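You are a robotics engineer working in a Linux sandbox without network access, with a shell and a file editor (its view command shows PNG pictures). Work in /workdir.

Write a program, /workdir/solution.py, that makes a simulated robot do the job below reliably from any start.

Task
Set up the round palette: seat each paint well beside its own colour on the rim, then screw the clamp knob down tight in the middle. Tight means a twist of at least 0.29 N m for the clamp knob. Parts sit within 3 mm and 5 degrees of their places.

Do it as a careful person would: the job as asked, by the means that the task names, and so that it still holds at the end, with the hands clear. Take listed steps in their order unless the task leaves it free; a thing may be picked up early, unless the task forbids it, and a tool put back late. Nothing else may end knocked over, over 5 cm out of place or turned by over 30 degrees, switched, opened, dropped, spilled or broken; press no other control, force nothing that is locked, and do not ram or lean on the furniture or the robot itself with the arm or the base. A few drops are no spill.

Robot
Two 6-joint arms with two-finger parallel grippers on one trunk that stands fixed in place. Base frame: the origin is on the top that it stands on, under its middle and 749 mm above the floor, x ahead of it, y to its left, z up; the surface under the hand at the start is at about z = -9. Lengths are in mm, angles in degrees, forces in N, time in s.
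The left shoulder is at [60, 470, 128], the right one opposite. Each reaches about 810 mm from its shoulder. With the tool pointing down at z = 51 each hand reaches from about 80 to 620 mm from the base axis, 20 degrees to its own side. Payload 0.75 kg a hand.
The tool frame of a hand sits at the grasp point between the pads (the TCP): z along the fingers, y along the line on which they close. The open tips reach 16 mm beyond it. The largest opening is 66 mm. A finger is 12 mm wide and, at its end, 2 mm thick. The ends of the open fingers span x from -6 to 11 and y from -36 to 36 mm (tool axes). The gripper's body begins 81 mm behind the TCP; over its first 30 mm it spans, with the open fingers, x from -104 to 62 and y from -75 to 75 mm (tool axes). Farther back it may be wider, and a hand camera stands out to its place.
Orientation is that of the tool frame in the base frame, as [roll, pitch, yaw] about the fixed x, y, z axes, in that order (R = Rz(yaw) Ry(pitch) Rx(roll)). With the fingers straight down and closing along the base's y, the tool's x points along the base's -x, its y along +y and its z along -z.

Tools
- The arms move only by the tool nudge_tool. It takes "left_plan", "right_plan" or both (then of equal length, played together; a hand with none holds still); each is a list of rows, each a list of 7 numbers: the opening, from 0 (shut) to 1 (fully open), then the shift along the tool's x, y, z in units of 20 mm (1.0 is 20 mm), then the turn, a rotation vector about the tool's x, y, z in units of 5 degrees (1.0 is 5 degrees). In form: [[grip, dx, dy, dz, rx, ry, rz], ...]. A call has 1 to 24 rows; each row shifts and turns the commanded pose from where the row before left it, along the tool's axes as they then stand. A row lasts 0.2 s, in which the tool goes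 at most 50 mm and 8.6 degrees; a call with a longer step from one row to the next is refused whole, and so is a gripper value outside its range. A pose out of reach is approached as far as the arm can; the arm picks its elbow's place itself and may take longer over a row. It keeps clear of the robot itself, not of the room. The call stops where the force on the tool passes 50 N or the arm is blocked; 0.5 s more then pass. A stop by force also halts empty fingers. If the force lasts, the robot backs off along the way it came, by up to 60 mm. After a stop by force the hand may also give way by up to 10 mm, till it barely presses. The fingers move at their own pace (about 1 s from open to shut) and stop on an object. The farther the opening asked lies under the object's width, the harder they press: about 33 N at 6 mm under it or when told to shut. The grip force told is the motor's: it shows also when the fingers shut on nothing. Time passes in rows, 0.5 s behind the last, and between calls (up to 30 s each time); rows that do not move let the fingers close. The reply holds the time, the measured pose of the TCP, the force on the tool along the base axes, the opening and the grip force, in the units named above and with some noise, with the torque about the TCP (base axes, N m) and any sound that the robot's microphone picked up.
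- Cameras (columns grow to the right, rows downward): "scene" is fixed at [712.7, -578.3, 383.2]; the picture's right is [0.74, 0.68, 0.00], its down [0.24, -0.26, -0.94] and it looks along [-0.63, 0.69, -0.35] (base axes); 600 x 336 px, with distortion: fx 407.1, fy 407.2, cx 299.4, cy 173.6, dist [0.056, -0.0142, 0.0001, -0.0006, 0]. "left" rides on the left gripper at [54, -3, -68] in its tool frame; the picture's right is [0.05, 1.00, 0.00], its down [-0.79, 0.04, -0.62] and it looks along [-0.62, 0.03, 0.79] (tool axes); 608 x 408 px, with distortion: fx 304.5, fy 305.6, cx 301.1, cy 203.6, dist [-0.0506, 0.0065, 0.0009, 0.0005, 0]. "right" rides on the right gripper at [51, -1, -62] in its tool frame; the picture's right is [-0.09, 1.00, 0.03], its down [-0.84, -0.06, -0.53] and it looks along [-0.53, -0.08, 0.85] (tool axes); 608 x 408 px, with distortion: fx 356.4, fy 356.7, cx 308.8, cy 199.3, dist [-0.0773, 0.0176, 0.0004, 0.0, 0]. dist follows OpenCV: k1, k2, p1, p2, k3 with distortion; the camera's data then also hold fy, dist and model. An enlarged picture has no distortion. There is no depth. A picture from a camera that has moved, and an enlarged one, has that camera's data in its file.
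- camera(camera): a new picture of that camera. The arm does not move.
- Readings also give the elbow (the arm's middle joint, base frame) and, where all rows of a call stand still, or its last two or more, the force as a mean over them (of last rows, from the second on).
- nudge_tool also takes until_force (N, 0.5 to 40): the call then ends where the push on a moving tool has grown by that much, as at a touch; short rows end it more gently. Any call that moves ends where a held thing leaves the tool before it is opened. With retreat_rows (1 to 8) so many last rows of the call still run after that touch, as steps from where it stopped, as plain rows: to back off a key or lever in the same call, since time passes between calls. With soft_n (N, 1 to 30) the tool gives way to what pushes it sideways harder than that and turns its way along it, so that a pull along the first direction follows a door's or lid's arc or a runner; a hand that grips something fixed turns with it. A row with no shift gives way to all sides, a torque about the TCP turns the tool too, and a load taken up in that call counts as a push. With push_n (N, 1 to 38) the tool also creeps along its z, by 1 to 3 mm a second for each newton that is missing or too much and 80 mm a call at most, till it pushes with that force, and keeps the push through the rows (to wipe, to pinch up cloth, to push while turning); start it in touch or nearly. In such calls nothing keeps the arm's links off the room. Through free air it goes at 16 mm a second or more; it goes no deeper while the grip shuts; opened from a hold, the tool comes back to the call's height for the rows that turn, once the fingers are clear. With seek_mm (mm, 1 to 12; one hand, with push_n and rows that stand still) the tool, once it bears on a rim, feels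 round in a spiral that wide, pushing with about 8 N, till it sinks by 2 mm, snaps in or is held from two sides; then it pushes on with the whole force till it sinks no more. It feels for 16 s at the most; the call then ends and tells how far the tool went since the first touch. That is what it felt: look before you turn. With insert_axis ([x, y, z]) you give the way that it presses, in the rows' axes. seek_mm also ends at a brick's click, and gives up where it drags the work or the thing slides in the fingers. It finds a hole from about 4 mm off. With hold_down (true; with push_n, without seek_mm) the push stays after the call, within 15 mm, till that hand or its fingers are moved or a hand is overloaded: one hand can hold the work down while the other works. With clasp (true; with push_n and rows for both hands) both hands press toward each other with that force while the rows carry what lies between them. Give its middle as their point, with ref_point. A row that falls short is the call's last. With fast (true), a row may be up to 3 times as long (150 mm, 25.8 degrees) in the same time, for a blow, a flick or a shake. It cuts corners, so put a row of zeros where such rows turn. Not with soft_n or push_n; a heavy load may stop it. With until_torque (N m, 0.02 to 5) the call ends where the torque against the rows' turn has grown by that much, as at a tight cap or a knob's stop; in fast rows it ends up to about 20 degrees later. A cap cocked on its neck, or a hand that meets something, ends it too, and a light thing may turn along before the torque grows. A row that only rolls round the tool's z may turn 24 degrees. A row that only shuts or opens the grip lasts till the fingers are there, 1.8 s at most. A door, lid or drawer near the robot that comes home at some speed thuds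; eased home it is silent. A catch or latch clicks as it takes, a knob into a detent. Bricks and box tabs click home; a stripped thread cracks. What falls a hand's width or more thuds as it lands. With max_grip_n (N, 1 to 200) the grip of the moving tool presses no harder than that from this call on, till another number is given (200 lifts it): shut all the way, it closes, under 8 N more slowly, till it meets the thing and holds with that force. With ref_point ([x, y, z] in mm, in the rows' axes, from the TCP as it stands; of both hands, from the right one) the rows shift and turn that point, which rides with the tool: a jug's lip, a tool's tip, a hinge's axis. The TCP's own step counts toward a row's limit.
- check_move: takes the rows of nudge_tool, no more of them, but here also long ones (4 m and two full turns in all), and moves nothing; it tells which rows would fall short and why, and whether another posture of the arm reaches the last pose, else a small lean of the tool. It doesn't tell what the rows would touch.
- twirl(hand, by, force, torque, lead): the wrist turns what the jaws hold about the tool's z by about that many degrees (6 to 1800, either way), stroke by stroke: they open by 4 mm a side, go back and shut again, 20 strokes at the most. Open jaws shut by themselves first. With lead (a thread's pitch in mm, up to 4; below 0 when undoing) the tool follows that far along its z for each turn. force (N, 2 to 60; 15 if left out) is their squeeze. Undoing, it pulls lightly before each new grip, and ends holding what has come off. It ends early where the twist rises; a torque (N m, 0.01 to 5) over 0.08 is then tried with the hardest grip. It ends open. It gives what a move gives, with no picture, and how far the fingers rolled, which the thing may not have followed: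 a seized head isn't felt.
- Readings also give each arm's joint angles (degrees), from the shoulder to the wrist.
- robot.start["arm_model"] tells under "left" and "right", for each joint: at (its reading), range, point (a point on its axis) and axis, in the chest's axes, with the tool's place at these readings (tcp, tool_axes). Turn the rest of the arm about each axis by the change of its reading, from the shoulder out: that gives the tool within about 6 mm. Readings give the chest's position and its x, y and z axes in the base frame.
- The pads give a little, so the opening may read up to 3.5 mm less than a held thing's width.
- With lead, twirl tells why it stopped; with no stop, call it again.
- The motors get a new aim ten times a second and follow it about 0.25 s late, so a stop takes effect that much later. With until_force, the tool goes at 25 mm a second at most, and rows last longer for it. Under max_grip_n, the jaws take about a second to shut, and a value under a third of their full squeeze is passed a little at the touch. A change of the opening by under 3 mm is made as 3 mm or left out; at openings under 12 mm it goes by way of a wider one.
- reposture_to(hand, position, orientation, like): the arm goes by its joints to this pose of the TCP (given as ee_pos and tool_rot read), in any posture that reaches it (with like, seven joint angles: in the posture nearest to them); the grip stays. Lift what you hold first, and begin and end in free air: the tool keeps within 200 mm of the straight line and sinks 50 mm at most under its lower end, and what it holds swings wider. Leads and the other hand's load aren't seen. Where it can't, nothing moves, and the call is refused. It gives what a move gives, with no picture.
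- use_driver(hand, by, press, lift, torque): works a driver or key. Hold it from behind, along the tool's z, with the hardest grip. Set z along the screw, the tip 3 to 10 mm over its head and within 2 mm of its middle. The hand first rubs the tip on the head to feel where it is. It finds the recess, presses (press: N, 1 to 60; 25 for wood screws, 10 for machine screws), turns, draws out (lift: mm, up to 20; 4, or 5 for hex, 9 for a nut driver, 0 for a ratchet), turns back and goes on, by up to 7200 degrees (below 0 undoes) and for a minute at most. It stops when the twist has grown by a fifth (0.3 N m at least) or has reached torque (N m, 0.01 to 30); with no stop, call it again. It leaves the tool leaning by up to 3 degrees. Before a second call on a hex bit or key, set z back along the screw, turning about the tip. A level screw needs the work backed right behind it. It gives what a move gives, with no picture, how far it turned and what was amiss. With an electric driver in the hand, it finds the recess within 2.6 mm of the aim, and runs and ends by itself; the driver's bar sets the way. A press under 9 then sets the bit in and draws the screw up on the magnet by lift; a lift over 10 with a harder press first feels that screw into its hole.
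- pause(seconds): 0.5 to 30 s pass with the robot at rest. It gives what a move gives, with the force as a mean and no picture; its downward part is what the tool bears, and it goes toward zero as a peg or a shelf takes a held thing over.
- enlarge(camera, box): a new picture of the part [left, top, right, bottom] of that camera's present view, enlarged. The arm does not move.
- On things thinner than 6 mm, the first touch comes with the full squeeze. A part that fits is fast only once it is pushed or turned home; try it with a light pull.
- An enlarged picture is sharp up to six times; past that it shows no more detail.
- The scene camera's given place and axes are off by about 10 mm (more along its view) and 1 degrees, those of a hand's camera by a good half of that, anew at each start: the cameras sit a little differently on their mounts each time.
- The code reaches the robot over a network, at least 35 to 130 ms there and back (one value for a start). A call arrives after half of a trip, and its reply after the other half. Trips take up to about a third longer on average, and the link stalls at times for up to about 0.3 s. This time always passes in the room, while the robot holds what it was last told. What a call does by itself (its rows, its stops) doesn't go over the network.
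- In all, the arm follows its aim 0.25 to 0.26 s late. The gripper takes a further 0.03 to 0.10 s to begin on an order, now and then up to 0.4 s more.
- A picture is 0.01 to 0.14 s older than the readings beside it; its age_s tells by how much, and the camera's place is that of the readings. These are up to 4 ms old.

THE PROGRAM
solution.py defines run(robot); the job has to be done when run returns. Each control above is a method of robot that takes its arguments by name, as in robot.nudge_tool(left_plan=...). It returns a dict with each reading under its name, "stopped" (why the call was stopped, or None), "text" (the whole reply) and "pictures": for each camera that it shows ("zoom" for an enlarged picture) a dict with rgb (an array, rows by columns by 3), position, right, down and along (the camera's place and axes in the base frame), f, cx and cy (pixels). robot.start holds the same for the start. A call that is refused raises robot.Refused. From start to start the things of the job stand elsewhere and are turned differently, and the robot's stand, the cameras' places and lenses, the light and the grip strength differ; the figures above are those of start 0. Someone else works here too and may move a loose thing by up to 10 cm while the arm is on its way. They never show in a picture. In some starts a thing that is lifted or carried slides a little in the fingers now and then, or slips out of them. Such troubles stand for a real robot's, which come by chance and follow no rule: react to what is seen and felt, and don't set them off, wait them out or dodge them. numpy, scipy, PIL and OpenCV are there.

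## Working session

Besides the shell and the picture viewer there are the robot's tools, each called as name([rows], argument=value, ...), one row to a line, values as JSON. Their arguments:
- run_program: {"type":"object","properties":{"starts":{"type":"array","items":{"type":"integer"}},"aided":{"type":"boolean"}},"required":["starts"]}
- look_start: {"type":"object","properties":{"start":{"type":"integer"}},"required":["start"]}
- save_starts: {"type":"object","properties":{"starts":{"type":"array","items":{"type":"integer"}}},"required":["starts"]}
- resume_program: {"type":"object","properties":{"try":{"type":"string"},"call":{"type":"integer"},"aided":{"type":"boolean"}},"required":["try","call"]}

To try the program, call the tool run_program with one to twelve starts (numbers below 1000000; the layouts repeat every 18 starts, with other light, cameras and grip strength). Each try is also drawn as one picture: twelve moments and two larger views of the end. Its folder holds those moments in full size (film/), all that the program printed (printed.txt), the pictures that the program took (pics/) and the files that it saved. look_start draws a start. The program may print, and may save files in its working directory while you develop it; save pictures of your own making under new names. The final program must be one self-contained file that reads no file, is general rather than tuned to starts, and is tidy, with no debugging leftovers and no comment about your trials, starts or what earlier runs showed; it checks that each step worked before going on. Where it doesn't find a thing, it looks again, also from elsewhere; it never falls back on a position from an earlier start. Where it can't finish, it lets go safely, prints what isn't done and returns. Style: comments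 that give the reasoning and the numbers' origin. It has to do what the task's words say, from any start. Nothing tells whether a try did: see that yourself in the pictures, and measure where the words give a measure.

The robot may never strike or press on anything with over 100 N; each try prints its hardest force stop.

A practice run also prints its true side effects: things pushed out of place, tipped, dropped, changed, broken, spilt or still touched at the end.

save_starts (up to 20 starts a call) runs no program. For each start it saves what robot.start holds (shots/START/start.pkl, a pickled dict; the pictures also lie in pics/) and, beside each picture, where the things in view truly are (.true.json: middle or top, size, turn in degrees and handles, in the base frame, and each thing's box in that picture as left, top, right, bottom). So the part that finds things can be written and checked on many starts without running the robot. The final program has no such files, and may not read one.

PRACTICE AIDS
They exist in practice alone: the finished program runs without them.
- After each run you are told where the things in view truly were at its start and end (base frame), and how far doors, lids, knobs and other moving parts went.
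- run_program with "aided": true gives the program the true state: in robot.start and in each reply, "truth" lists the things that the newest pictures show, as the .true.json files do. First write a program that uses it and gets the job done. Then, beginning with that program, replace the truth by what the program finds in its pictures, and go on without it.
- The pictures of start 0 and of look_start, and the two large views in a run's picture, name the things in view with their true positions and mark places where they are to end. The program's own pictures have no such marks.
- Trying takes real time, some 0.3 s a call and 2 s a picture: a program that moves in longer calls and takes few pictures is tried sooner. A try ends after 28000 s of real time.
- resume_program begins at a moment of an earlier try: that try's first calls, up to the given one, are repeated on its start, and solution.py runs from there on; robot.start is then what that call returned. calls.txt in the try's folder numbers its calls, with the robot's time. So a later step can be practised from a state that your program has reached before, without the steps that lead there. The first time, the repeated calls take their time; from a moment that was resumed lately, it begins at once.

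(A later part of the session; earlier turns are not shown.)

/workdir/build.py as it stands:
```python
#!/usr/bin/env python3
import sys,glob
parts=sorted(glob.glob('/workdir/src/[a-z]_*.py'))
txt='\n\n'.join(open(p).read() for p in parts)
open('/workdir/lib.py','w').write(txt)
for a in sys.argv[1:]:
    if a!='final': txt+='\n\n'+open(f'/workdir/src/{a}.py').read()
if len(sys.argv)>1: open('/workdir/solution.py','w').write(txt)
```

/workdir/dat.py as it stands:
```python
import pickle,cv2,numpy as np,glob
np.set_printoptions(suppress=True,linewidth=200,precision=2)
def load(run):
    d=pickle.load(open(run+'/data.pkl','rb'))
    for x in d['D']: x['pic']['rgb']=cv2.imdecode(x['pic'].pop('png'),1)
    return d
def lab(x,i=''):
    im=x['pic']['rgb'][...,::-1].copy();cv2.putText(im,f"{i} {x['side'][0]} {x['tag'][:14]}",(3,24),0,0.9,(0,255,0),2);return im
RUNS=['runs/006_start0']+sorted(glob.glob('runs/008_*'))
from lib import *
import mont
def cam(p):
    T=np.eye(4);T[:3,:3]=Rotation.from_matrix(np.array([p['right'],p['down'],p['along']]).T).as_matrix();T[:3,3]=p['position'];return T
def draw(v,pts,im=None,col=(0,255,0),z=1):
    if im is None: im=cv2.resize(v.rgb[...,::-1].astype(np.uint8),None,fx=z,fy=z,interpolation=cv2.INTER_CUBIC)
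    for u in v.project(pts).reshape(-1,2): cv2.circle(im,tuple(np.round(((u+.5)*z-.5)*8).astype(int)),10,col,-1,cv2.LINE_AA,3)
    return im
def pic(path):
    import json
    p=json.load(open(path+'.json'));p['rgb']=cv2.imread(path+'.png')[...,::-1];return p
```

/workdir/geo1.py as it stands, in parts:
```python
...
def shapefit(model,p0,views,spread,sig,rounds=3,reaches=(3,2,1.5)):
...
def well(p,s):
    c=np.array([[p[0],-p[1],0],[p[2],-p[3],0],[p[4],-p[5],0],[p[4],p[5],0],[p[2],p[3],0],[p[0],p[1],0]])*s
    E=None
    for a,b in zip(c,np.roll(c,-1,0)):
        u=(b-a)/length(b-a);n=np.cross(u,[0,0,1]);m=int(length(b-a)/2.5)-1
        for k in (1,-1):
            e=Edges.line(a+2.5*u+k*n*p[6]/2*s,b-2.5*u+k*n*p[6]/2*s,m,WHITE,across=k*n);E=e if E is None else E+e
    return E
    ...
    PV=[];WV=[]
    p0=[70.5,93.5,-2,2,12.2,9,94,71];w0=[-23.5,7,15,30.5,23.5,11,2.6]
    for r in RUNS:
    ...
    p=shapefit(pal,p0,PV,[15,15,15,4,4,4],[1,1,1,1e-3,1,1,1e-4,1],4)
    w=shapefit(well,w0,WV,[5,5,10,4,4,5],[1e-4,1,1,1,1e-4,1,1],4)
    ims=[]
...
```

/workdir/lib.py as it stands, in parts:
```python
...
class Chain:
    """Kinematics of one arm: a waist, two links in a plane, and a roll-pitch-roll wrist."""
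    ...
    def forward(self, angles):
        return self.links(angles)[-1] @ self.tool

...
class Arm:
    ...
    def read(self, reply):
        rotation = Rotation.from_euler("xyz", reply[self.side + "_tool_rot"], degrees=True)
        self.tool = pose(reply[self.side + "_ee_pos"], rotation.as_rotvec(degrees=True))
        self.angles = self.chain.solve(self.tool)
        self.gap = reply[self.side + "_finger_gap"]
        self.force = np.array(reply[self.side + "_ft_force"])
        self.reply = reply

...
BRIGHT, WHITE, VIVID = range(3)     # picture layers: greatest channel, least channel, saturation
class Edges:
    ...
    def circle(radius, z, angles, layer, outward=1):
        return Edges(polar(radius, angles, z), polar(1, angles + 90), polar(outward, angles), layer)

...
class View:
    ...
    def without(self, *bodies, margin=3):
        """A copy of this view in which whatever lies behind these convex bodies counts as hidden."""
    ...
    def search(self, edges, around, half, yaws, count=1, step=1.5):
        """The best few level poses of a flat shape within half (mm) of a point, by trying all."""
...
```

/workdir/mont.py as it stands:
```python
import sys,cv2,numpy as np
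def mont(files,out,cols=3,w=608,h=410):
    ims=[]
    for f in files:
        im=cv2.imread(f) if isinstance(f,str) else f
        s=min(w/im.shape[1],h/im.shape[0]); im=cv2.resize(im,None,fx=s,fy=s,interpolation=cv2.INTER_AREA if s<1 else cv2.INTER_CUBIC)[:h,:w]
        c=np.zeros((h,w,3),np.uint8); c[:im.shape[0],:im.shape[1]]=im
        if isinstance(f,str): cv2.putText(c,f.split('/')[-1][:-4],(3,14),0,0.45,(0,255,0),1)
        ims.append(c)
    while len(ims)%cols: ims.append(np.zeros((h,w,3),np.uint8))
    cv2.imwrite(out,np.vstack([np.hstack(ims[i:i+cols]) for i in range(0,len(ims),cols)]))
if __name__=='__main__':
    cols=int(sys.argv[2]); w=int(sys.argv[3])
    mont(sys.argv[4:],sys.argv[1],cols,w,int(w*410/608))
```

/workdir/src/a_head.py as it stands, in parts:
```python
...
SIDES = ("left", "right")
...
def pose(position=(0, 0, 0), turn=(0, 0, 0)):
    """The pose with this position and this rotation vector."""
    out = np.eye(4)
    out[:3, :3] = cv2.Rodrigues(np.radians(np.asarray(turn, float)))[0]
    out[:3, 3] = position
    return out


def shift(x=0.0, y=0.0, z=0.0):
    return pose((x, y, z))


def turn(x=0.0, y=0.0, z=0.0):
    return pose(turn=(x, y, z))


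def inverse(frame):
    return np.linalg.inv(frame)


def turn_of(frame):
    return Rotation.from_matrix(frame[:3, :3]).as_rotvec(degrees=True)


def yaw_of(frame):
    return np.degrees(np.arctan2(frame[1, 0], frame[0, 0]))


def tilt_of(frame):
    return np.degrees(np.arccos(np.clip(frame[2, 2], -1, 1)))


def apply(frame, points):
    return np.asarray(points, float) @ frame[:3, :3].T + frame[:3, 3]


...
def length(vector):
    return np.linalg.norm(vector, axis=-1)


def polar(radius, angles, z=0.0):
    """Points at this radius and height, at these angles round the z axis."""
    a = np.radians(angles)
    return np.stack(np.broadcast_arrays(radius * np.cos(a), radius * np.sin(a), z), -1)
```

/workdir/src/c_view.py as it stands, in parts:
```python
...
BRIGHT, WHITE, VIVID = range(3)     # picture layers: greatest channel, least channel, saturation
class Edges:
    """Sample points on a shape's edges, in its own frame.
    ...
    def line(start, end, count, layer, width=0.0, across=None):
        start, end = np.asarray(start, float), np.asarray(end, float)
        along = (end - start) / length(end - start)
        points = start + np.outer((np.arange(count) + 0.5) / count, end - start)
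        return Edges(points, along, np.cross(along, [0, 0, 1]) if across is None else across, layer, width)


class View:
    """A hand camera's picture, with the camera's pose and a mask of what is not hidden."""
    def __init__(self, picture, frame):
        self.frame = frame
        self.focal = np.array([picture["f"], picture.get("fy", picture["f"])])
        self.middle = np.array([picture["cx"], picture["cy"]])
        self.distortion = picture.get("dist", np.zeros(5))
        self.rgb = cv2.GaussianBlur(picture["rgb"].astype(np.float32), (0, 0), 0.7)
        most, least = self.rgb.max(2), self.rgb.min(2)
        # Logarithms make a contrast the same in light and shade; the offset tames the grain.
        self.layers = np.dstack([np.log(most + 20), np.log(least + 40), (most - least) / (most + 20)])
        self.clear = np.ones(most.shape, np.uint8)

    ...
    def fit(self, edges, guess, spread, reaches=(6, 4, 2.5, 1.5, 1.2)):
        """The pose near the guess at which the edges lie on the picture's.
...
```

View /workdir/pics/m.png

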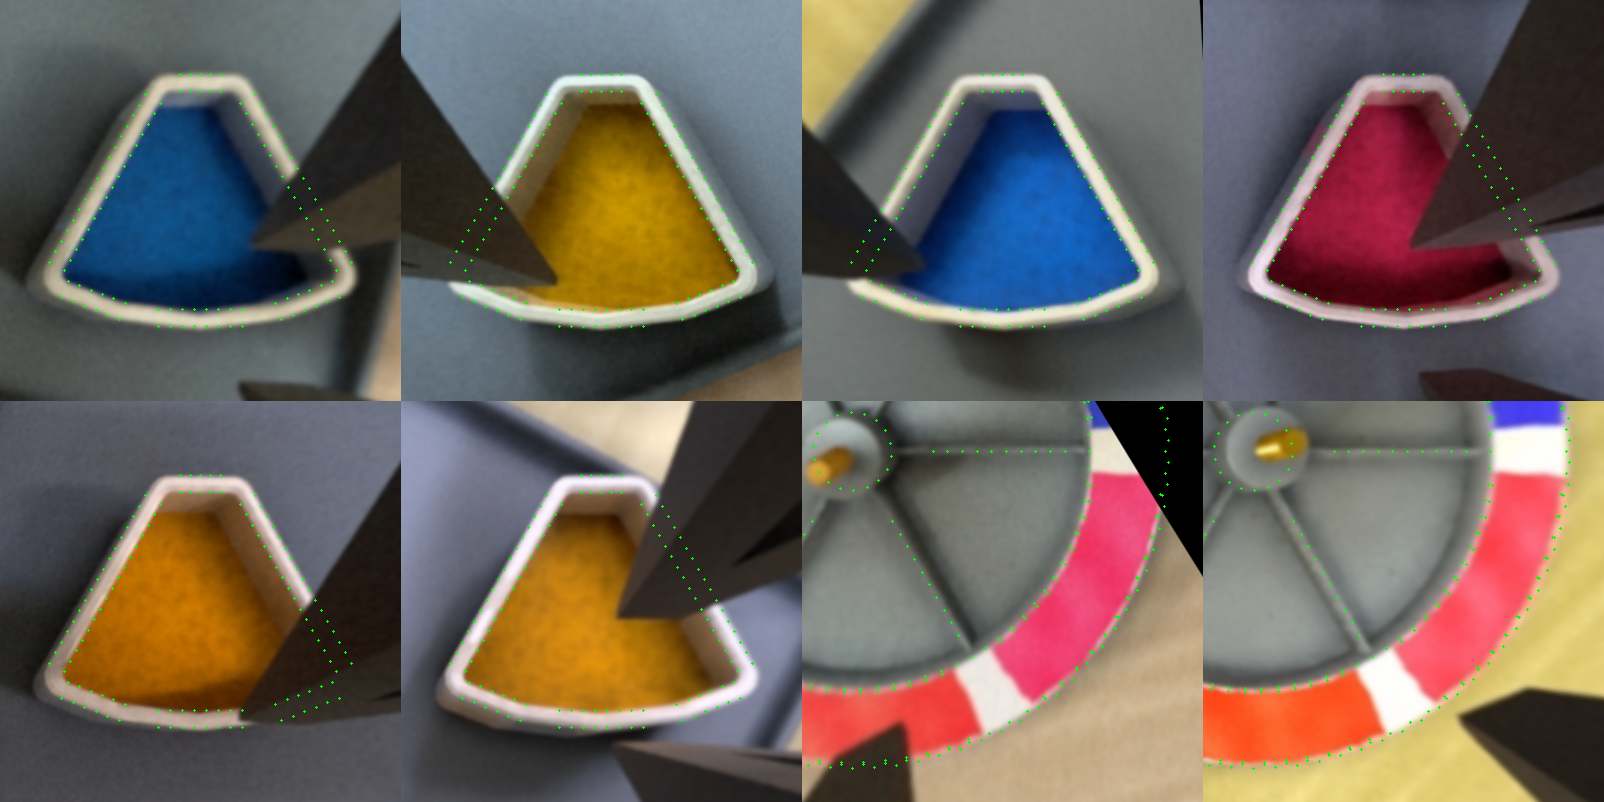

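```bash
cd /workdir; python3 - <<'E'
s=open('src/c_view.py').read()
a=s.index("        # Logarithms make");b=s.index("        self.clear = np.ones")
s=s[:a]+'''        # Dividing by the surroundings makes a contrast the same in light and shade; the offsets
        # keep the grain in dark parts from counting.
        light, pale = (cv2.GaussianBlur(layer, (0, 0), 14) for layer in (most, least))
        self.layers = np.dstack([most / (light + 20), least / (pale + 40), (most - least) / (light + 20)])
'''+s[b:]
open('src/c_view.py','w').write(s)
s=open('geo1.py').read()
s=s.replace("[p[4],-p[5],0],[p[4],p[5],0]","[p[7],-p[5],0],[p[4],0,0],[p[7],p[5],0]").replace("w0=[-23.5,7,15,30.5,23.5,11,2.6]","w0=[-23.4,7.6,16.3,30.5,23.4,15.6,3.1,21.6]").replace("[1e-4,1,1,1,1e-4,1,1]","[1e-4,1,1,1,1e-4,1e-4,1,1]").replace("p0=[70.5,93.5,-2,2,12.2,9,94,71]","p0=[71.1,93.3,-1.3,2,11.8,9,94,72.3]")
open('geo1.py','w').write(s)
E
./build.py; python3 geo1.py
cat > geo2.py <<'E'
from geo1 import *
def fing(p,g):
    A=np.array([9.5,p[0],17.5]);B=np.array(p[1:4]);C=A+[p[4],p[5],-20];D=B+[p[6],p[7],-20];E=None
    for k in (-1,1):
        c,a,b,d=(np.array([C,A,B,D])+[0,g/2,0])*[1,k,1]
        e=Edges.line(a+1.4*(c-a),a+.05*(c-a),24,BRIGHT,across=[1,0,0])+Edges.line(a+.15*(b-a),b,10,BRIGHT,across=[0,-k,0])+Edges.line(b,b+1.6*(d-b),24,BRIGHT,across=[0,-k,0])
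        E=e if E is None else E+e
    return E
p0=[0.1,-0.9,0,18.9,3.23,10.57,-7.14,1.93]
V=[];N=[]
for r in RUNS:
    for x in load(r)['D']:
        if x['tag'] in('fingers','park') and x['gap']>10:
            v=View(x['pic'],inverse(x['tool'])@cam(x['pic']))
            f=v.fit(fing(p0,x['gap']),np.eye(4),[6,6,6,.3,.3,.3],(20,14,8,4,2,1));V.append([v,f.frame,x['gap']]);N.append((r[-7:],x['side'],round(f.support,2)))
p=shapefit(fing,p0,V,[6,6,6,.1,.1,.1],[1]*8,3,(2,1))
for i in range(0,len(V),4): print(N[i][:2],[float(n[2]) for n in N[i:i+4]],V[i+1][1][:3,3],turn_of(V[i+1][1]),'|',*[V[i+k][1][:3,3]-V[i+1][1][:3,3] for k in (0,2,3)])
# the start pictures give more cameras for the mean
T=[]
for s in range(36):
    st=pickle.load(open(f'shots/{s}/start.pkl','rb'))
    for h in SIDES:
        tool=pose(st[h+'_ee_pos'],Rotation.from_euler('xyz',st[h+'_tool_rot'],degrees=True).as_rotvec(degrees=True))
        v=View(st['pictures'][h],inverse(tool)@cam(st['pictures'][h]))
        f=v.fit(fing(p,st[h+'_finger_gap']),np.eye(4),[6,6,6,.3,.3,.3],(20,14,8,4,2,1))
        if f.support>0.8: T.append(np.r_[f.frame[:3,3],turn_of(f.frame)])
print(len(T),np.mean(T,0),np.std(T,0),np.abs(T).max(0))
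E
python3 geo2.py
```

```text
[ 0.65 -0.81  0.28 18.57  3.33 10.19 -7.02  1.83] [0.24 0.36 0.6 ]
[ 1.1  -0.61  0.41 17.98  3.42  9.83 -7.    1.8 ] [0.2  0.37 0.6 ]
[ 1.44 -0.48  0.55 17.6   3.54  9.46 -6.86  1.71] [0.23 0.38 0.6 ]
('_start0', 'left') [0.59, 0.71, 0.64, 0.66] [ 3.41  4.64 -9.42] [-1.44  0.21  2.62] | [ 0.49 -0.25  0.75] [ 10.02  -5.52 -22.88] [ 18.72  -6.36 -39.17]
('_start0', 'right') [0.76, 0.7, 0.64, 0.6] [3.04 1.17 2.59] [-0.03  0.01 -0.42] | [-0.64 -0.53  1.92] [ 2.7  -2.76 -8.63] [ 16.68  -0.65 -42.24]
('_start1', 'left') [0.61, 0.65, 0.68, 0.63] [-2.62  5.17  0.04] [-0.04  0.08  0.79] | [ 0.49 -6.67 -1.8 ] [ 11.54  -3.39 -29.15] [ 17.7   -4.79 -39.35]
('_start1', 'right') [0.39, 0.62, 0.61, 0.51] [  4.42   4.74 -13.94] [-0.55  0.12  1.64] | [ 3.3  -1.57  3.79] [-0.3  -1.06  0.25] [ 13.25  -2.26 -34.93]
('start13', 'left') [0.22, 0.55, 0.51, 0.45] [  6.56   7.01 -11.48] [-0.94  0.66  3.04] | [  8.11  -5.57 -20.72] [-4.37 -4.78 14.19] [  9.31  -7.67 -21.47]
('start13', 'right') [0.42, 0.45, 0.06, 0.57] [ 13.48   0.7  -27.05] [ 2.59  0.75 -3.98] | [-3.12  0.52 -0.49] [ 1.18 -2.03 17.34] [  5.07  -0.45 -14.65]
('start14', 'left') [0.54, 0.59, 0.64, 0.45] [-0.49  0.44 -5.14] [ 0.56  0.38 -2.01] | [ 3.79 -2.67 -7.34] [-5.89  5.07 18.58] [ 11.34   3.76 -26.3 ]
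('start14', 'right') [0.16, 0.21, 0.44, 0.48] [  9.78   0.27 -19.29] [ 3.09 -1.05 -3.48] | [ 0.12  7.07 -4.42] [  0.28   1.2  -20.21] [  2.13  -0.33 -17.77]
('start17', 'left') [0.57, 0.61, 0.45, 0.59] [ 2.96  4.32 -5.12] [-0.87  0.36  2.46] | [ 0.81  0.43 -0.64] [-1.21 -2.11  4.26] [ 13.39  -4.7  -29.77]
('start17', 'right') [0.27, 0.28, 0.4, 0.61] [ 13.84  11.65 -28.04] [ 0.48  0.14 -0.93] | [ -1.82 -12.6   -9.32] [-14.14 -11.12  29.15] [  1.17 -11.48  -9.52]
('start21', 'left') [0.66, 0.72, 0.71, 0.73] [ 6.2   1.67 -6.97] [-0.62  0.16  1.58] | [-0.16 -0.9   2.08] [ 2.6   0.91 -6.12] [ 16.22  -1.8  -37.22]
('start21', 'right') [0.3, 0.37, 0.36, 0.59] [  8.91  -2.69 -31.34] [ 0.56  0.15 -1.08] | [-9.62  4.67 30.58] [ 4.36 -0.07 -5.82] [-16.25  -1.14  46.79]
('start25', 'left') [0.64, 0.62, 0.49, 0.24] [ 2.99  2.74 -4.05] [ 1.03  0.01 -2.49] | [-0.02  0.56  0.94] [ 1.6   0.55 -8.87] [-12.94 -15.93   1.7 ]
('start25', 'right') [0.45, 0.56, 0.75, 0.61] [  4.54  -3.33 -33.96] [ 0.36 -0.05 -0.47] | [-1.63  3.58 11.41] [ 5.17  0.32 31.69] [ 20.87   1.49 -15.14]
('start34', 'left') [0.7, 0.64, 0.55, 0.57] [-0.97  5.79 -6.53] [-0.66  0.32  1.43] | [ 0.23 -0.02 -0.37] [ 2.22 -1.19 -3.67] [ 19.44  -5.92 -44.05]
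('start34', 'right') [0.48, 0.28, 0.46, 0.21] [ 10.92  -4.17 -31.29] [-0.84 -0.35  0.68] | [-2.36  1.13 20.35] [ 7.2   8.61 -6.51] [-21.03 -14.16  41.28]
('_start9', 'left') [0.73, 0.6, 0.53, 0.29] [  9.36  -2.56 -12.62] [ 0.56  0.02 -1.76] | [-5.97  6.81 23.06] [ 2.94  0.73 -7.27] [-19.94 -16.17  44.84]
('_start9', 'right') [0.49, 0.65, 0.66, 0.67] [  3.2   -2.36 -13.71] [ 0.91  0.98 -2.7 ] | [ 1.96 -1.33  1.16] [-1.1   3.35  5.43] [  9.85   6.23 -23.26]Traceback (most recent call last):
  File "/workdir/geo1.py", line 43, in <module>
    t=x['truth'][x['tag'][4:]];E=well(np.r_[w0[:6],0],s)[::4];E.width=E.width+2.6
                                 ~~~~^^^^^^^^^^^^^^^^^^^
  File "/workdir/geo1.py", line 25, in well
    c=np.array([[p[0],-p[1],0],[p[2],-p[3],0],[p[7],-p[5],0],[p[4],0,0],[p[7],p[5],0],[p[2],p[3],0],[p[0],p[1],0]])*s
                                               ~^^^
IndexError: index 7 is out of bounds for axis 0 with size 7
numpy/_core/fromnumeric.py:3860: RuntimeWarning: Mean of empty slice.
  return _methods._mean(a, axis=axis, dtype=dtype,
numpy/_core/_methods.py:144: RuntimeWarning: invalid value encountered in scalar divide
  ret = ret.dtype.type(ret / rcount)
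numpy/_core/_methods.py:222: RuntimeWarning: Degrees of freedom <= 0 for slice
  ret = _var(a, axis=axis, dtype=dtype, out=out, ddof=ddof,
numpy/_core/_methods.py:180: RuntimeWarning: invalid value encountered in divide
  arrmean = um.true_divide(arrmean, div, out=arrmean,
numpy/_core/_methods.py:214: RuntimeWarning: invalid value encountered in scalar divide
  ret = ret.dtype.type(ret / rcount)
Traceback (most recent call last):
  File "/workdir/geo2.py", line 27, in <module>
    print(len(T),np.mean(T,0),np.std(T,0),np.abs(T).max(0))
                                          ~~~~~~~~~~~~~^^^
ValueError: zero-size array to reduction operation maximum which has no identity
```

```bash
cd /workdir; sed -i 's/across=\[1,0,0\]/across=[-1,0,0]/; s/across=\[0,-k,0\]/across=[0,k,0]/g' geo2.py; sed -i 's/np.r_\[w0\[:6\],0\]/np.r_[w0[:6],0,w0[7]]/' geo1.py; (python3 geo1.py > /tmp/g1 &  python3 geo2.py; wait; cat /tmp/g1) 2>&1 | cut -c1-190
```

```text
[ 0.37 -0.7   0.11 17.01  3.52  9.84 -7.37  2.02] [0.98 1.   1.  ]
[ 0.54 -0.69  0.22 16.7   3.54  9.79 -7.37  2.04] [0.99 1.   1.  ]
[ 0.62 -0.69  0.29 16.63  3.56  9.77 -7.37  2.04] [0.98 1.   1.  ]
('_start0', 'left') [1.0, 1.0, 1.0, 1.0] [-2.6  -1.14  2.61] [ 0.1  -0.32  0.03] | [ 0.38 -0.13  0.54] [-0.08 -0.13  1.03] [-1.01 -0.18  2.64]
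('_start0', 'right') [0.99, 1.0, 1.0, 1.0] [ 4.17  1.02 -3.45] [-0.15 -0.02 -0.47] | [-0.44 -0.14  0.29] [-0.66 -0.25  0.53] [-1.14  0.07  1.87]
('_start1', 'left') [0.99, 1.0, 1.0, 1.0] [-5.8   2.49  3.47] [ 0.25 -0.    0.12] | [-0.18  0.05  0.48] [-0.28  0.17  0.87] [-1.18  0.29  2.57]
('_start1', 'right') [1.0, 1.0, 1.0, 1.0] [ 1.37 -0.69 -6.51] [-0.44 -0.13 -0.29] | [ 0.77 -0.48  0.38] [-0.58  0.15  0.7 ] [-1.19  0.05  2.15]
('start13', 'left') [0.99, 1.0, 1.0, 1.0] [-2.56 -1.17 11.8 ] [ 0.39 -0.46  0.24] | [ 0.84  0.32 -0.28] [-0.19  0.11  0.3 ] [-1.24  0.24  2.55]
('start13', 'right') [0.98, 1.0, 1.0, 1.0] [-0.76 -2.54 -3.86] [ 0.21  0.17 -0.45] | [ 0.89 -0.23  0.03] [-0.27  0.21  0.37] [-1.24  0.13  2.19]
('start14', 'left') [1.0, 1.0, 1.0, 1.0] [-3.94  5.18  3.28] [ 0.19 -0.11  0.03] | [0.81 0.09 0.74] [-0.09  0.08  1.34] [-0.64  0.34  2.5 ]
('start14', 'right') [1.0, 1.0, 1.0, 1.0] [ 6.44 -4.1   1.66] [-0.13 -0.18 -0.1 ] | [ 1.34  0.08 -0.11] [ 0.1  -0.24  0.3 ] [-0.51 -0.28  1.7 ]
('start17', 'left') [0.99, 1.0, 1.0, 1.0] [-3.19 -1.76  9.11] [ 0.27 -0.29  0.27] | [0.55 0.15 0.58] [-0.51  0.42  1.65] [-1.04  0.21  2.93]
('start17', 'right') [0.98, 1.0, 1.0, 1.0] [-4.02 -3.13  4.73] [-0.3   0.09  0.1 ] | [0.01 0.34 0.66] [-0.54  0.07  1.13] [-1.    0.19  1.94]
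('start21', 'left') [1.0, 1.0, 1.0, 1.0] [ 4.14 -1.46 -4.3 ] [-0.03 -0.51  0.44] | [ 0.22 -0.46  0.42] [-0.06 -0.02  0.7 ] [-0.83 -0.2   2.21]
('start21', 'right') [1.0, 1.0, 1.0, 1.0] [-5.57 -4.4   6.92] [ 0.06 -0.21 -0.7 ] | [ 0.82  0.37 -0.15] [0.08 0.07 0.52] [-0.72 -0.45  1.49]
('start25', 'left') [1.0, 1.0, 1.0, 1.0] [-0.13  8.34  3.13] [ 0.42 -0.43 -0.42] | [ 0.31  0.17 -0.05] [-0.28  0.07  0.03] [-0.68  0.08  1.05]
('start25', 'right') [1.0, 1.0, 1.0, 1.0] [10.95 -3.24 -9.42] [-0.15 -0.31 -0.19] | [ 2.32 -0.42 -0.83] [ 0.35  0.26 -0.25] [-0.43  0.11  1.  ]
('start34', 'left') [1.0, 1.0, 1.0, 1.0] [-5.68  1.84  2.07] [-0.04 -0.1   0.21] | [ 0.38 -0.37  0.84] [-0.59 -0.59  1.2 ] [-1.81 -0.34  3.1 ]
('start34', 'right') [1.0, 1.0, 1.0, 1.0] [1.1  4.19 5.22] [-0.09 -0.05 -0.12] | [ 0.56 -0.03  0.45] [0.13 0.11 0.52] [-0.84 -0.11  2.25]
('_start9', 'left') [1.0, 1.0, 1.0, 1.0] [3.96 4.6  2.61] [ 0.07 -0.19  0.46] | [ 0.51 -0.41  0.06] [0.27 0.04 0.71] [-0.02  0.1   1.69]
('_start9', 'right') [1.0, 1.0, 1.0, 1.0] [-2.26  4.3  -0.13] [-0.03 -0.25 -0.36] | [ 0.85 -0.25  0.59] [-0.05  0.32  0.23] [-0.32  0.37  0.92]
72 [-1.83  0.38  0.27  0.01 -0.12 -0.03] [5.26 3.41 6.47 0.24 0.19 0.3 ] [18.35  8.48 18.07  0.73  0.58  0.75]
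65 49
[71.23 93.35 -1.22  2.   11.73  9.   94.   72.26] [0.63 0.83 0.93]
[71.26 93.35 -1.19  2.   11.71  9.   94.   72.25] [0.66 0.82 0.94]
[71.26 93.36 -1.19  2.   11.7   9.02 94.   72.24] [0.63 0.83 0.94]
[71.26 93.36 -1.2   2.   11.69  9.02 94.   72.24] [0.62 0.83 0.93]
[-23.4    7.76  16.08  30.43  23.4   15.6    3.17  21.66] [0.75 0.89 0.97]
[-23.4    7.78  16.03  30.41  23.4   15.6    3.18  21.66] [0.76 0.89 0.97]
[-23.4    7.78  16.02  30.4   23.4   15.6    3.19  21.66] [0.77 0.89 0.97]
[-23.4    7.77  16.02  30.4   23.4   15.6    3.18  21.66] [0.77 0.89 0.97]
```

```bash
cd /workdir; sed -i 's/A=np.array(\[9.5,p\[0\],17.5\])/A=np.array([8.2,p[0],16.2])/; s/^p0=.*/p0=[0.0,-2,0,16.2,3.4,10.2,-7.3,2.0]/; s/\[1\]\*8,3/[1e-4,1,1,1e-4,1,1,1,1],3/' geo2.py; python3 geo2.py | cut -c1-190 | sed -n '3,9p;22p'
```

```text
[ 0.   -2.19 -0.09 16.2   3.5   9.94 -7.27  1.99] [0.99 1.   1.  ]
('_start0', 'left') [1.0, 1.0, 1.0, 1.0] [-0.53 -1.15  2.43] [ 0.1  -0.28  0.04] | [ 0.37 -0.13  0.53] [ 0.3  -0.13  0.35] [ 0.36 -0.21  0.12]
('_start0', 'right') [1.0, 1.0, 1.0, 1.0] [ 6.14  0.98 -3.54] [-0.16  0.03 -0.47] | [-0.44 -0.14  0.3 ] [-0.36 -0.26 -0.05] [-0.03  0.02 -0.29]
('_start1', 'left') [1.0, 1.0, 1.0, 1.0] [-3.74  2.41  3.34] [0.26 0.02 0.14] | [-0.18  0.04  0.47] [0.11 0.11 0.2 ] [0.2  0.08 0.09]
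('_start1', 'right') [1.0, 1.0, 1.0, 1.0] [ 3.27 -0.6  -6.58] [-0.45 -0.07 -0.3 ] | [ 0.78 -0.48  0.37] [-0.3   0.21  0.08] [-0.22  0.28 -0.02]
('start13', 'left') [1.0, 1.0, 1.0, 1.0] [-0.56 -1.17 11.5 ] [ 0.4  -0.39  0.25] | [ 0.84  0.33 -0.28] [ 0.16  0.11 -0.43] [ 0.01  0.22 -0.16]
('start13', 'right') [0.98, 1.0, 1.0, 1.0] [ 1.32 -2.48 -3.96] [ 0.21  0.18 -0.47] | [ 0.87 -0.24  0.06] [ 0.11  0.25 -0.25] [ 0.13  0.32 -0.07]
72 [ 0.29  0.39 -0.09  0.01 -0.1  -0.03] [5.18 3.35 6.39 0.24 0.19 0.31] [16.03  8.3  18.15  0.76  0.57  0.75]
```

```bash
cd /workdir; cat > src/d_shapes.py <<'E'
# ------------------------------------------------------------------------------------------
# Shapes. The numbers are proportions measured in close pictures, for a palette 190 mm across;
# the kit's real size is measured anew and multiplies them all.
# ------------------------------------------------------------------------------------------

# A finger's outline from the hand camera, in the tool's frame with the jaws shut: down its near
# outer ridge, along the end of its tip, and up its far inner ridge.
FINGER = np.array([[13.1, 13.9, -11.8], [8.2, 0, 16.2], [-2.2, -0.1, 16.2], [-13.8, 3.1, -15.8]])
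FINGERTIP = np.array([3.0, 0.0, 16.2])      # the middle of the tip's end


def finger_edges(gap):
    edges = []
    for side in (-1, 1):
        ridge, near, far, back = (FINGER + [0, gap / 2, 0]) * [1, side, 1]
        edges += [Edges.line(ridge, near, 24, BRIGHT, across=[-1, 0, 0])[:-1],
                  Edges.line(near, far, 10, BRIGHT, across=[0, side, 0])[1:],
                  Edges.line(far, back, 24, BRIGHT, across=[0, side, 0])]
    return sum(edges[1:], edges[0])


def finger_bodies(gap):
    """Convex pieces that together cover the fingers as the hand camera sees them."""
    blade = np.r_[FINGER, [[15.5, 21, -26], [-22, 5, -40], [-22, 5, -55], [15, 25, -55]]]
    root = np.array([[14.5, 15, -22], [14.5, 40, -22], [19, 44, -35], [19, 44, -55], [-10, 15, -55]])
    return [(body + [0, gap / 2, 0]) * [1, side, 1] for side in (-1, 1) for body in (blade, root)]


class Kit:
    """The shapes of the palette, a well and the knob, at a given size.

    The palette's frame is at its middle, level with the rim, with a pocket along x. A well's is in
    the middle of its top, x towards the curved wall. The knob's is in the middle of its underside.
    """

    def __init__(self, size=1.0):
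        s = self.size = size
        self.radius, self.rim_height, self.pocket_depth = 95 * s, 23 * s, 8.5 * s
        self.stud_top = 25 * s
        self.well_height, self.wall, self.paint_depth = 22.2 * s, 3.2 * s, 9.5 * s
        self.seat_radius = 43.3 * s
        self.flange_radius, self.flange_height = 26 * s, 3 * s
        self.head_radius, self.knob_height = 15 * s, 23.1 * s

        # The printed ring is bright against the grey dish, and vivid against its white margin.
        angles = np.arange(2.0, 360, 4)
        painted = angles[np.abs((angles + 30) % 60 - 30) < 23]
        self.ring = (Edges.circle(71.25 * s, 0, angles, BRIGHT, -1) + Edges.circle(94 * s, 0, angles[::2], BRIGHT)
                     + Edges.circle(72.25 * s, 0, painted, VIVID, -1) + Edges.circle(93.35 * s, 0, painted, VIVID))
        ribs = [Edges.line(polar(22 * s, a, -1.2 * s), polar(66 * s, a, -1.2 * s), 10, BRIGHT, 2 * s)
                for a in range(30, 360, 60)]
        self.ribs = sum(ribs[1:], ribs[0])
        self.palette = self.ring + self.ribs + Edges.circle(11.7 * s, 9 * s, angles[::5], BRIGHT)

        # The middle line of a well's wall, whose top is whiter than anything beside it.
        half = np.array([[-23.4, -7.8, 0], [16.0, -30.4, 0], [21.66, -15.6, 0]])
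        self.corners = np.r_[half, [[23.4, 0, 0]], half[::-1] * [1, -1, 1]] * s
        strips = []
        for a, b in zip(self.corners, np.roll(self.corners, -1, 0)):
            inset = 2 * (b - a) / length(b - a)
            strips.append(Edges.line(a + inset, b - inset, int(length(b - a) / s / 2.5) - 1, WHITE, self.wall))
        strip = self.well_strip = sum(strips[1:], strips[0])
        outer, inner = (Edges(strip.points + k * strip.across * self.wall / 2, strip.along, k * strip.across, WHITE)
                        for k in (1, -1))
        self.well = outer + inner
        self.well_body = np.r_[self.corners * 1.08, self.corners * 1.08 - [0, 0, self.well_height]]

    def seat(self, pocket):
        """A seated well's pose in the palette's frame."""
        return turn(z=60 * pocket) @ shift(self.seat_radius, 0, self.well_height - self.pocket_depth)
E
./build.py
cat >> dat.py <<'E'
def calib(D):
    M={}
    for h in SIDES:
        x=[x for x in D if x['side']==h and x['tag']=='fingers'][2]
        v=View(x['pic'],inverse(x['tool'])@cam(x['pic']))
        f=v.fit(finger_edges(x['gap']),np.eye(4),[6,6,6,.3,.3,.3],(20,14,8,4,2,1));M[h]=inverse(f.frame)@v.frame
    return M
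def view(x,M,tool=None):
    tool=x['tool'] if tool is None else tool
    return View(x['pic'],tool@M[x['side']]).without(*[apply(tool,b) for b in finger_bodies(x['gap'])])
E
cat > err1.py <<'E'
from dat import *
ALL={};ims=[]
for r in RUNS:
    d=load(r);D=d['D'];M=calib(D);O=[]
    for x in D:
        t=x['truth']['round palette'];K=Kit(t['size'][0]/190);v=view(x,M)
        if x['tag']=='fingers' and r[-2:] in('13','21') and x['gap'] in(0,40):
            im=x['pic']['rgb'][...,::-1].copy();im[...,2][v.clear==0]=120;ims.append(im)
        if x['tag'] in('palette','survey'):
            T=pose([*t['centre'][:2],t['foot_top_z'][0]+K.rim_height],(0,0,t['yaw']+60))
            f=v.fit(K.ring,T,[15,15,15,4,4,.1],(20,15,10,6,4,2));f=v.fit(K.palette,f.frame,[15,15,15,6,6,6])
            if f.support<0.7 or f.shown<0.35: continue
        elif 'paint' in x['tag']:
            t=x['truth'][x['tag'].split(' ',1)[1]];T=pose([*t['centre'][:2],t['centre'][2]+K.well_height/2],(0,0,t['yaw']+90))
            g=v.search(K.well_strip[::2],T[:3,3],30,np.arange(-10,11,5)+t['yaw']+90)
            if not g: continue
            f=v.fit(K.well,g[0],[8,8,15,6,6,6])
            if f.support<0.7 or f.shown<0.6: continue
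        else: continue
        true=T@inverse(f.frame)@x['tool']
        O.append(dict(side=x['side'],tag=x['tag'],q=x['q'],slack=x['slack'],tool=x['tool'],true=true,obj=T,rel=inverse(x['tool'])@f.frame))
        if r==RUNS[3]: print(x['side'][0],x['tag'][:8].ljust(8),x['q'].round(0),'dp',(true-x['tool'])[:3,3].round(1),'rot(arm frame)',turn(z=x['q'][0]*(1 if x['side']=='left' else -1))[:3,:3]@turn_of(true@inverse(x['tool'])),np.sign(x['slack']).astype(int))
    ALL[r]=dict(O=O,start=d['start'],M=M,size=K.size)
pickle.dump(ALL,open('obs.pkl','wb'))
mont.mont(ims,'pics/m.png',4,300,202)
E
python3 err1.py
```

```text
l survey   [ 45.  10.  68.   1. 112.   0.] dp [-5.1 -6.1  1.8] rot(arm frame) [-1.78 -2.99 -0.56] [-1 -1  1  1  1  1]
l palette  [67. 20. 80. -0. 80.  0.] dp [-8.3 -6.7  1.4] rot(arm frame) [-1.91 -3.04  0.8 ] [ 1 -1  1  1 -1 -1]
l palette  [67. 26. 72.  0. 82. 89.] dp [-7.7 -6.8  1.4] rot(arm frame) [-1.79 -3.04  0.65] [-1  1  1  1 -1 -1]
l palette  [ 64.  17.  87.   7.  63. 155.] dp [-6.1 -6.6  4.4] rot(arm frame) [-1.46 -2.85  1.02] [ 1  1 -1  1  1 -1]
l palette  [ 67.  26.  73.  -0.  81. -89.] dp [-6.6 -7.   1.5] rot(arm frame) [-2.17 -2.59  0.27] [ 1  1  1 -1  1  1]
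l palette  [ 67.  28.  78.  -0.  73. -30.] dp [-7.2 -6.2  1. ] rot(arm frame) [-2.06 -3.08  1.08] [-1  1 -1  1  1 -1]
l palette  [ 67.  18.  99.  -0.  64. -90.] dp [-6.5 -7.1  1. ] rot(arm frame) [-1.99 -2.54  0.91] [ 1  1 -1 -1  1 -1]
l high gam [ 28. -18. 132.  -0.  66.  43.] dp [-1.8 -5.8  2.1] rot(arm frame) [-1.85 -1.84  0.45] [-1 -1  1 -1  1  1]
l low gamb [ 27. -13. 138.   0.  55.  43.] dp [-2.2 -5.2  1.9] rot(arm frame) [-1.76 -2.09  0.65] [-1 -1 -1  1 -1 -1]
l high lem [ 57. -15. 130.   0.  66.  58.] dp [-6.6 -8.2  2.3] rot(arm frame) [-2.07 -2.14  0.52] [ 1  1  1  1 -1  1]
l low lemo [ 57. -11. 135.  -0.  55.  58.] dp [-7.  -7.9  2.3] rot(arm frame) [-1.72 -2.31  0.85] [ 1 -1 -1 -1  1  1]
r palette  [ 69.  34.  37.   0. 109.  -0.] dp [-5.2  8.4 -2.3] rot(arm frame) [-0.64 -1.62  5.33] [ 1 -1  1  1 -1  1]
r palette  [69. 31. 63.  0. 87. -0.] dp [-4.1  7.2 -2.6] rot(arm frame) [-0.61 -1.65  5.3 ] [-1 -1  1 -1 -1  1]
r palette  [ 69.  38.  52.  -0.  90. -90.] dp [-3.4  7.7 -3.1] rot(arm frame) [-0.31 -1.39  5.23] [ 1 -1  1  1  1 -1]
r palette  [  71.   26.   71.   -6.   68. -156.] dp [-4.2  8.9 -1.3] rot(arm frame) [-1.68 -0.62  5.19] [ 1  1  1 -1 -1  1]
r palette  [69. 38. 52.  0. 90. 90.] dp [-4.4  7.9 -3.1] rot(arm frame) [-0.73 -1.5   5.26] [-1 -1  1  1 -1  1]
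r palette  [69. 39. 59.  0. 82. 30.] dp [-3.7  7.2 -3.5] rot(arm frame) [-0.4  -1.57  5.26] [ 1  1  1 -1  1 -1]
r palette  [69. 27. 85.  0. 69. 90.] dp [-3.9  7.7 -3.1] rot(arm frame) [-0.82 -1.39  5.14] [-1 -1 -1 -1  1  1]
r high sca [ 40.   1. 113.   0.  67. -41.] dp [-0.9  6.4  0.3] rot(arm frame) [-1.1  -0.68  4.62] [ 1  1  1 -1  1  1]
r low scar [ 40.   5. 117.  -0.  58. -41.] dp [-0.7  4.8  0.6] rot(arm frame) [-0.77 -0.98  4.67] [-1 -1 -1 -1  1 -1]
r high ult [39. 20. 86. -0. 75. 27.] dp [-0.3  5.6  0.5] rot(arm frame) [-0.14 -1.05  4.58] [-1  1 -1 -1  1  1]
r low ultr [39. 23. 91. -0. 67. 27.] dp [-1.1  5.   0.4] rot(arm frame) [-0.32 -1.35  4.58] [-1 -1 -1  1 -1  1]
r high per [ 54.   1. 111.  -0.  67.  53.] dp [-2.   7.7  0.9] rot(arm frame) [-0.18 -0.68  4.23] [ 1 -1  1  1 -1  1]
r low perm [ 54.   6. 116.  -0.  58.  54.] dp [-2.9  6.7 -0. ] rot(arm frame) [-0.25 -1.43  4.31] [ 1  1 -1 -1  1  1]
```

View /workdir/pics/m.png

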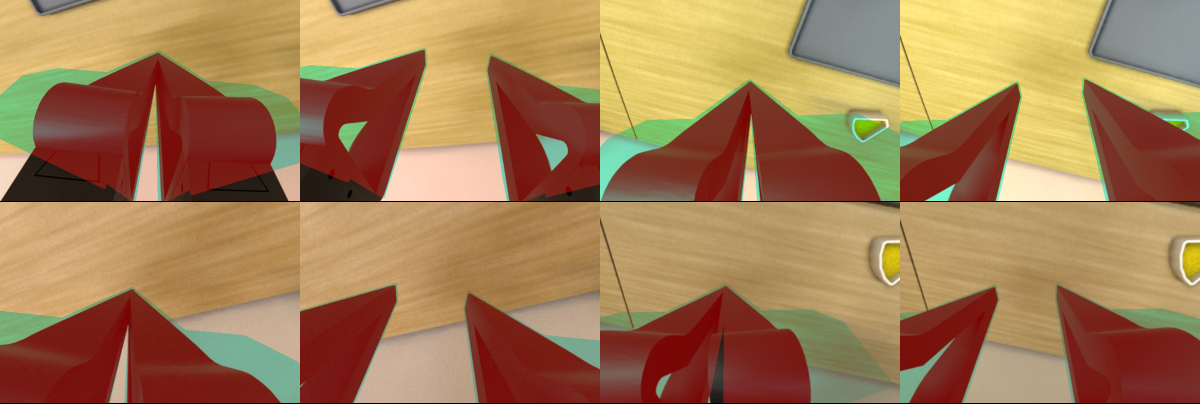

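```bash
cd /workdir; sed -i 's/\[14.5, 40, -22\], \[19, 44, -35\], \[19, 44, -55\]/[14.5, 29, -22], [19, 30, -35], [19, 30, -55]/' src/d_shapes.py; ./build.py
cat > err2.py <<'E'
from dat import *
ALL=pickle.load(open('obs.pkl','rb'))
def model(c,o,p):
    r=length(o['tool'][:2,3]-c.shoulder[:2])/500
    q=o['q']+p[:6]+p[6:12]*np.sign(o['slack'])+np.array([0,p[12]*r,0,0,0,0])
    return pose(p[13:16],p[16:19])@c.forward(q)@pose(p[19:22],p[22:25])
for name,sig in dict(joints=[3]*6+[1e-3]*19,tool=[3]*6+[1e-3]*13+[5,5,5,.6,.6,.6],base=[3]*6+[1e-3]*6+[1]+[5,5,5,1,1,1]+[1,1,1,.6,.6,.6],full=[3]*6+[.3]*6+[1]+[5,5,5,1,1,1]+[1,1,1,.6,.6,.6]).items():
    P=[];R=[]
    for r,A in ALL.items():
        for h in SIDES:
            c=Chain(A['start']['arm_model'][h],np.array(A['start']['chest position']));O=[o for o in A['O'] if o['side']==h]
            def res(p):
                return np.r_[np.concatenate([np.r_[(m@o['rel']-o['obj'])[:3,3]/.6,turn_of(m@inverse(o['true']))/.3] for o in O for m in [model(c,o,p*sig)]]),p]
            s=least_squares(res,np.zeros(25),loss='soft_l1',max_nfev=8);P.append(s.x*sig);R+=list(s.fun[:-25].reshape(-1,6)*[.6,.6,.6,.3,.3,.3])
    print(name,'resid',np.median(np.abs(R),0)*1.48);print(' mean',np.mean(P,0));print(' std ',np.std(P,0))
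E
time python3 err2.py
```

```text
joints resid [1.13 0.86 1.25 0.38 0.32 0.32]
 mean [ 0.43  0.05 -0.17 -0.56 -0.31 -0.97  0.    0.   -0.   -0.    0.   -0.    0.   -0.    0.    0.   -0.   -0.    0.    0.   -0.   -0.   -0.    0.   -0.  ]
 std  [0.97 0.5  0.61 2.76 1.28 2.39 0.   0.   0.   0.   0.   0.   0.   0.   0.   0.   0.   0.   0.   0.   0.   0.   0.   0.   0.  ]
tool resid [0.82 0.65 0.98 0.34 0.33 0.36]
 mean [ 0.46  0.23 -0.15 -0.66 -0.48 -0.96 -0.   -0.   -0.   -0.   -0.   -0.    0.   -0.    0.    0.    0.   -0.    0.    0.9  -0.12 -1.42 -0.04 -0.03 -0.05]
 std  [0.92 0.47 0.52 2.73 1.23 2.39 0.   0.   0.   0.   0.   0.   0.   0.   0.   0.   0.   0.   0.   0.29 0.46 1.25 0.12 0.13 0.09]
base resid [0.61 0.53 0.77 0.4  0.3  0.39]
 mean [ 0.32 -0.04 -0.07 -0.49 -0.59 -1.04 -0.   -0.    0.    0.   -0.   -0.    0.13 -0.68  0.38  0.43 -0.08 -0.08  0.14  0.37 -0.05  0.02 -0.04  0.02 -0.05]
 std  [0.72 0.26 0.25 2.43 1.2  2.21 0.   0.   0.   0.   0.   0.   0.12 0.99 1.7  0.72 0.18 0.25 0.3  0.42 0.12 0.09 0.1  0.11 0.08]
full resid [0.67 0.49 0.79 0.37 0.3  0.36]
 mean [ 0.36  0.01 -0.09 -0.53 -0.56 -0.96 -0.    0.01  0.01 -0.01  0.01 -0.02  0.13 -0.6   0.28  0.3  -0.06 -0.08  0.17  0.32 -0.03  0.   -0.03  0.02 -0.04]
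 std  [0.75 0.27 0.26 2.43 1.15 2.06 0.03 0.04 0.03 0.03 0.03 0.04 0.12 0.98 1.5  0.53 0.17 0.25 0.28 0.38 0.09 0.04 0.09 0.11 0.08]
real	0m24.379s
user	0m24.525s
sys	0m0.040s
```

```bash
cd /workdir; cat > err3.py <<'E'
from dat import *
ALL=pickle.load(open('obs.pkl','rb'))
for use in ([0,1,2,3,4,5,6],[0,2,4,5]):
  Z=[]
  for r,A in ALL.items():
    C={h:Chain(A['start']['arm_model'][h],np.array(A['start']['chest position'])) for h in SIDES}
    O=[]
    for h in SIDES:
        P=[o for o in A['O'] if o['side']==h and o['tag']=='palette'];O+=[P[i] for i in use if i<len(P)]
    def seen(o,p):
        k=SIDES.index(o['side']);M=A['M'][o['side']];rel=inverse(M)@o['rel'];rel[:3,3]*=p[12]
        return C[o['side']].forward(o['q']+p[6*k:6*k+6])@shift(p[17])@M@rel,length(rel[:3,3])
    def res(p):
        out=[p[:12]/np.tile([1,.6,.6,2.7,1.3,2.4],2),[p[17]/1.]]
        for o in O:
            T,d=seen(o,p);e=inverse(pose(p[13:16],(0,0,p[16])))@T
            out+=[e[:3,3]/[.5,.5,d/200],turn_of(e)/.35]
        return np.concatenate(out)
    T=O[0]['obj'];s=least_squares(res,np.r_[np.zeros(12),1,T[:3,3],yaw_of(T),0],x_scale='jac');p=s.x
    W=np.array([np.r_[(seen(o,p)[0]-o['obj'])[:3,3],tilt_of(seen(o,p)[0])] for o in A['O'] if o['tag'].startswith('low')])
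    print(r[-7:],len(O),'size err %.3f'%(p[12]-1),'x %.2f'%p[17],'pal',p[13:16]-T[:3,3],'rms %.2f'%np.std(s.fun[13:]),'wells',np.abs(W).max(0),p[:12].round(1))
E
time python3 err3.py
```

```text
_start0 14 size err -0.013 x 0.37 pal [-0.27  0.11  2.3 ] rms 0.66 wells [1.45 0.85 0.49 0.97] [ 0.7  0.  -0.1 -1.7 -0.4 -1.8 -1.  -0.3  0.2  2.5  0.4 -2.3]
_start1 14 size err -0.005 x 0.31 pal [-1.2  -1.12 -0.33] rms 0.52 wells [5.   2.73 2.26 1.18] [ 2.   0.6 -0.4 -3.8 -1.7  3.3 -0.5  0.2 -0.2  0.7  1.5 -0.6]
start13 13 size err -0.010 x 0.60 pal [-0.6  -3.99  1.18] rms 0.45 wells [0.52 4.34 0.51 1.12] [-0.5  0.  -0.1  2.1 -0.1  1.   1.6  0.3 -0.4 -4.8  0.2 -6.2]
start14 13 size err -0.003 x -0.11 pal [ 8.32 -3.21  1.82] rms 0.50 wells [10.13  3.36  1.52  0.73] [-0.5 -0.1 -0.2  2.1 -2.5 -0.7 -0.1  0.2 -0.  -0.4 -1.7 -4.9]
start17 12 size err -0.007 x 0.19 pal [ 1.89 -3.87  4.17] rms 0.46 wells [3.94 5.16 2.33 0.97] [-1.3 -0.6  0.1  4.9 -1.1 -1.3 -0.4 -0.3  0.1 -0.6  0.8 -3.8]
start21 14 size err -0.009 x 0.53 pal [ 2.1  -5.51  2.34] rms 0.49 wells [6.43 6.43 1.89 1.38] [ 0.   0.3 -0.6  1.8 -1.8 -4.1  1.6  0.6 -0.4 -5.9  0.5 -1.3]
start25 14 size err -0.010 x 0.30 pal [7.95 0.32 0.17] rms 0.81 wells [8.84 4.33 6.07 0.7 ] [-0.5  0.8 -0.2 -1.  -0.9  0.6  0.3  0.4  0.2 -1.2 -2.9  0.4]
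start34 13 size err -0.010 x 0.18 pal [-0.5  -5.22 -0.14] rms 0.54 wells [3.66 6.72 3.91 1.01] [ 0.1  0.7 -0.5  0.8 -0.7  1.5  1.1  0.3  0.1 -5.   0.9 -2.7]
_start9 14 size err -0.005 x -0.04 pal [ 3.29 -0.1   0.11] rms 0.80 wells [4.67 1.7  1.94 1.09] [ 0.5 -0.3  0.  -0.4 -1.5  2.  -0.5  0.1 -0.2  0.1  0.2 -1.8]
_start0 8 size err -0.011 x 0.36 pal [0.14 0.37 1.63] rms 0.73 wells [1.16 1.01 0.89 1.  ] [ 0.7  0.  -0.  -1.6 -0.4 -1.4 -1.  -0.2  0.   2.5  0.5 -2.8]
_start1 8 size err -0.008 x 0.04 pal [-1.27 -1.06  0.58] rms 0.45 wells [4.54 2.75 2.06 1.15] [ 2.   0.5 -0.2 -3.8 -1.8  2.6 -0.5  0.   0.1  0.7  1.3  0.2]
start13 8 size err -0.010 x 0.63 pal [-0.59 -4.19  0.79] rms 0.44 wells [0.56 4.5  0.88 1.1 ] [-0.5  0.1 -0.1  2.1 -0.1  1.1  1.6  0.2 -0.2 -4.7  0.1 -6.2]
start14 8 size err -0.003 x -0.11 pal [ 9.11 -3.49  1.97] rms 0.45 wells [10.92  4.15  1.57  0.75] [-0.5 -0.1 -0.3  2.1 -2.4 -0.6 -0.3  0.1  0.2 -0.3 -1.8 -5.2]
start17 8 size err -0.007 x 0.17 pal [ 1.76 -4.14  3.92] rms 0.41 wells [4.   5.53 2.13 0.97] [-1.2 -0.6  0.   4.9 -1.1 -1.2 -0.4 -0.4  0.3 -0.6  0.7 -3.7]
start21 8 size err -0.007 x 0.58 pal [ 1.24 -5.17  2.58] rms 0.50 wells [5.98 6.   1.42 1.47] [ 0.1  0.1 -0.5  1.8 -1.8 -3.6  1.7  0.5 -0.3 -5.9  0.5 -1.5]
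start25 8 size err -0.012 x 0.13 pal [10.87  0.51  0.3 ] rms 0.74 wells [11.09  6.    5.95  0.65] [-0.9  0.8 -0.2 -1.  -1.  -0.1 -0.   0.5  0.1 -1.2 -3.   0.3]
start34 8 size err -0.009 x 0.21 pal [-1.01 -4.97  0.31] rms 0.48 wells [3.27 6.38 3.09 1.01] [ 0.1  0.5 -0.3  0.8 -0.7  1.8  1.1  0.3  0.  -5.   0.9 -2.8]
_start9 8 size err -0.010 x -0.37 pal [ 2.79 -0.12  0.38] rms 0.68 wells [4.48 1.91 1.9  1.17] [ 0.6 -0.4  0.2 -0.4 -1.8  2.  -0.4 -0.1  0.1  0.1 -0.  -1.6]
real	0m3.095s
user	0m3.108s
sys	0m0.103s
```

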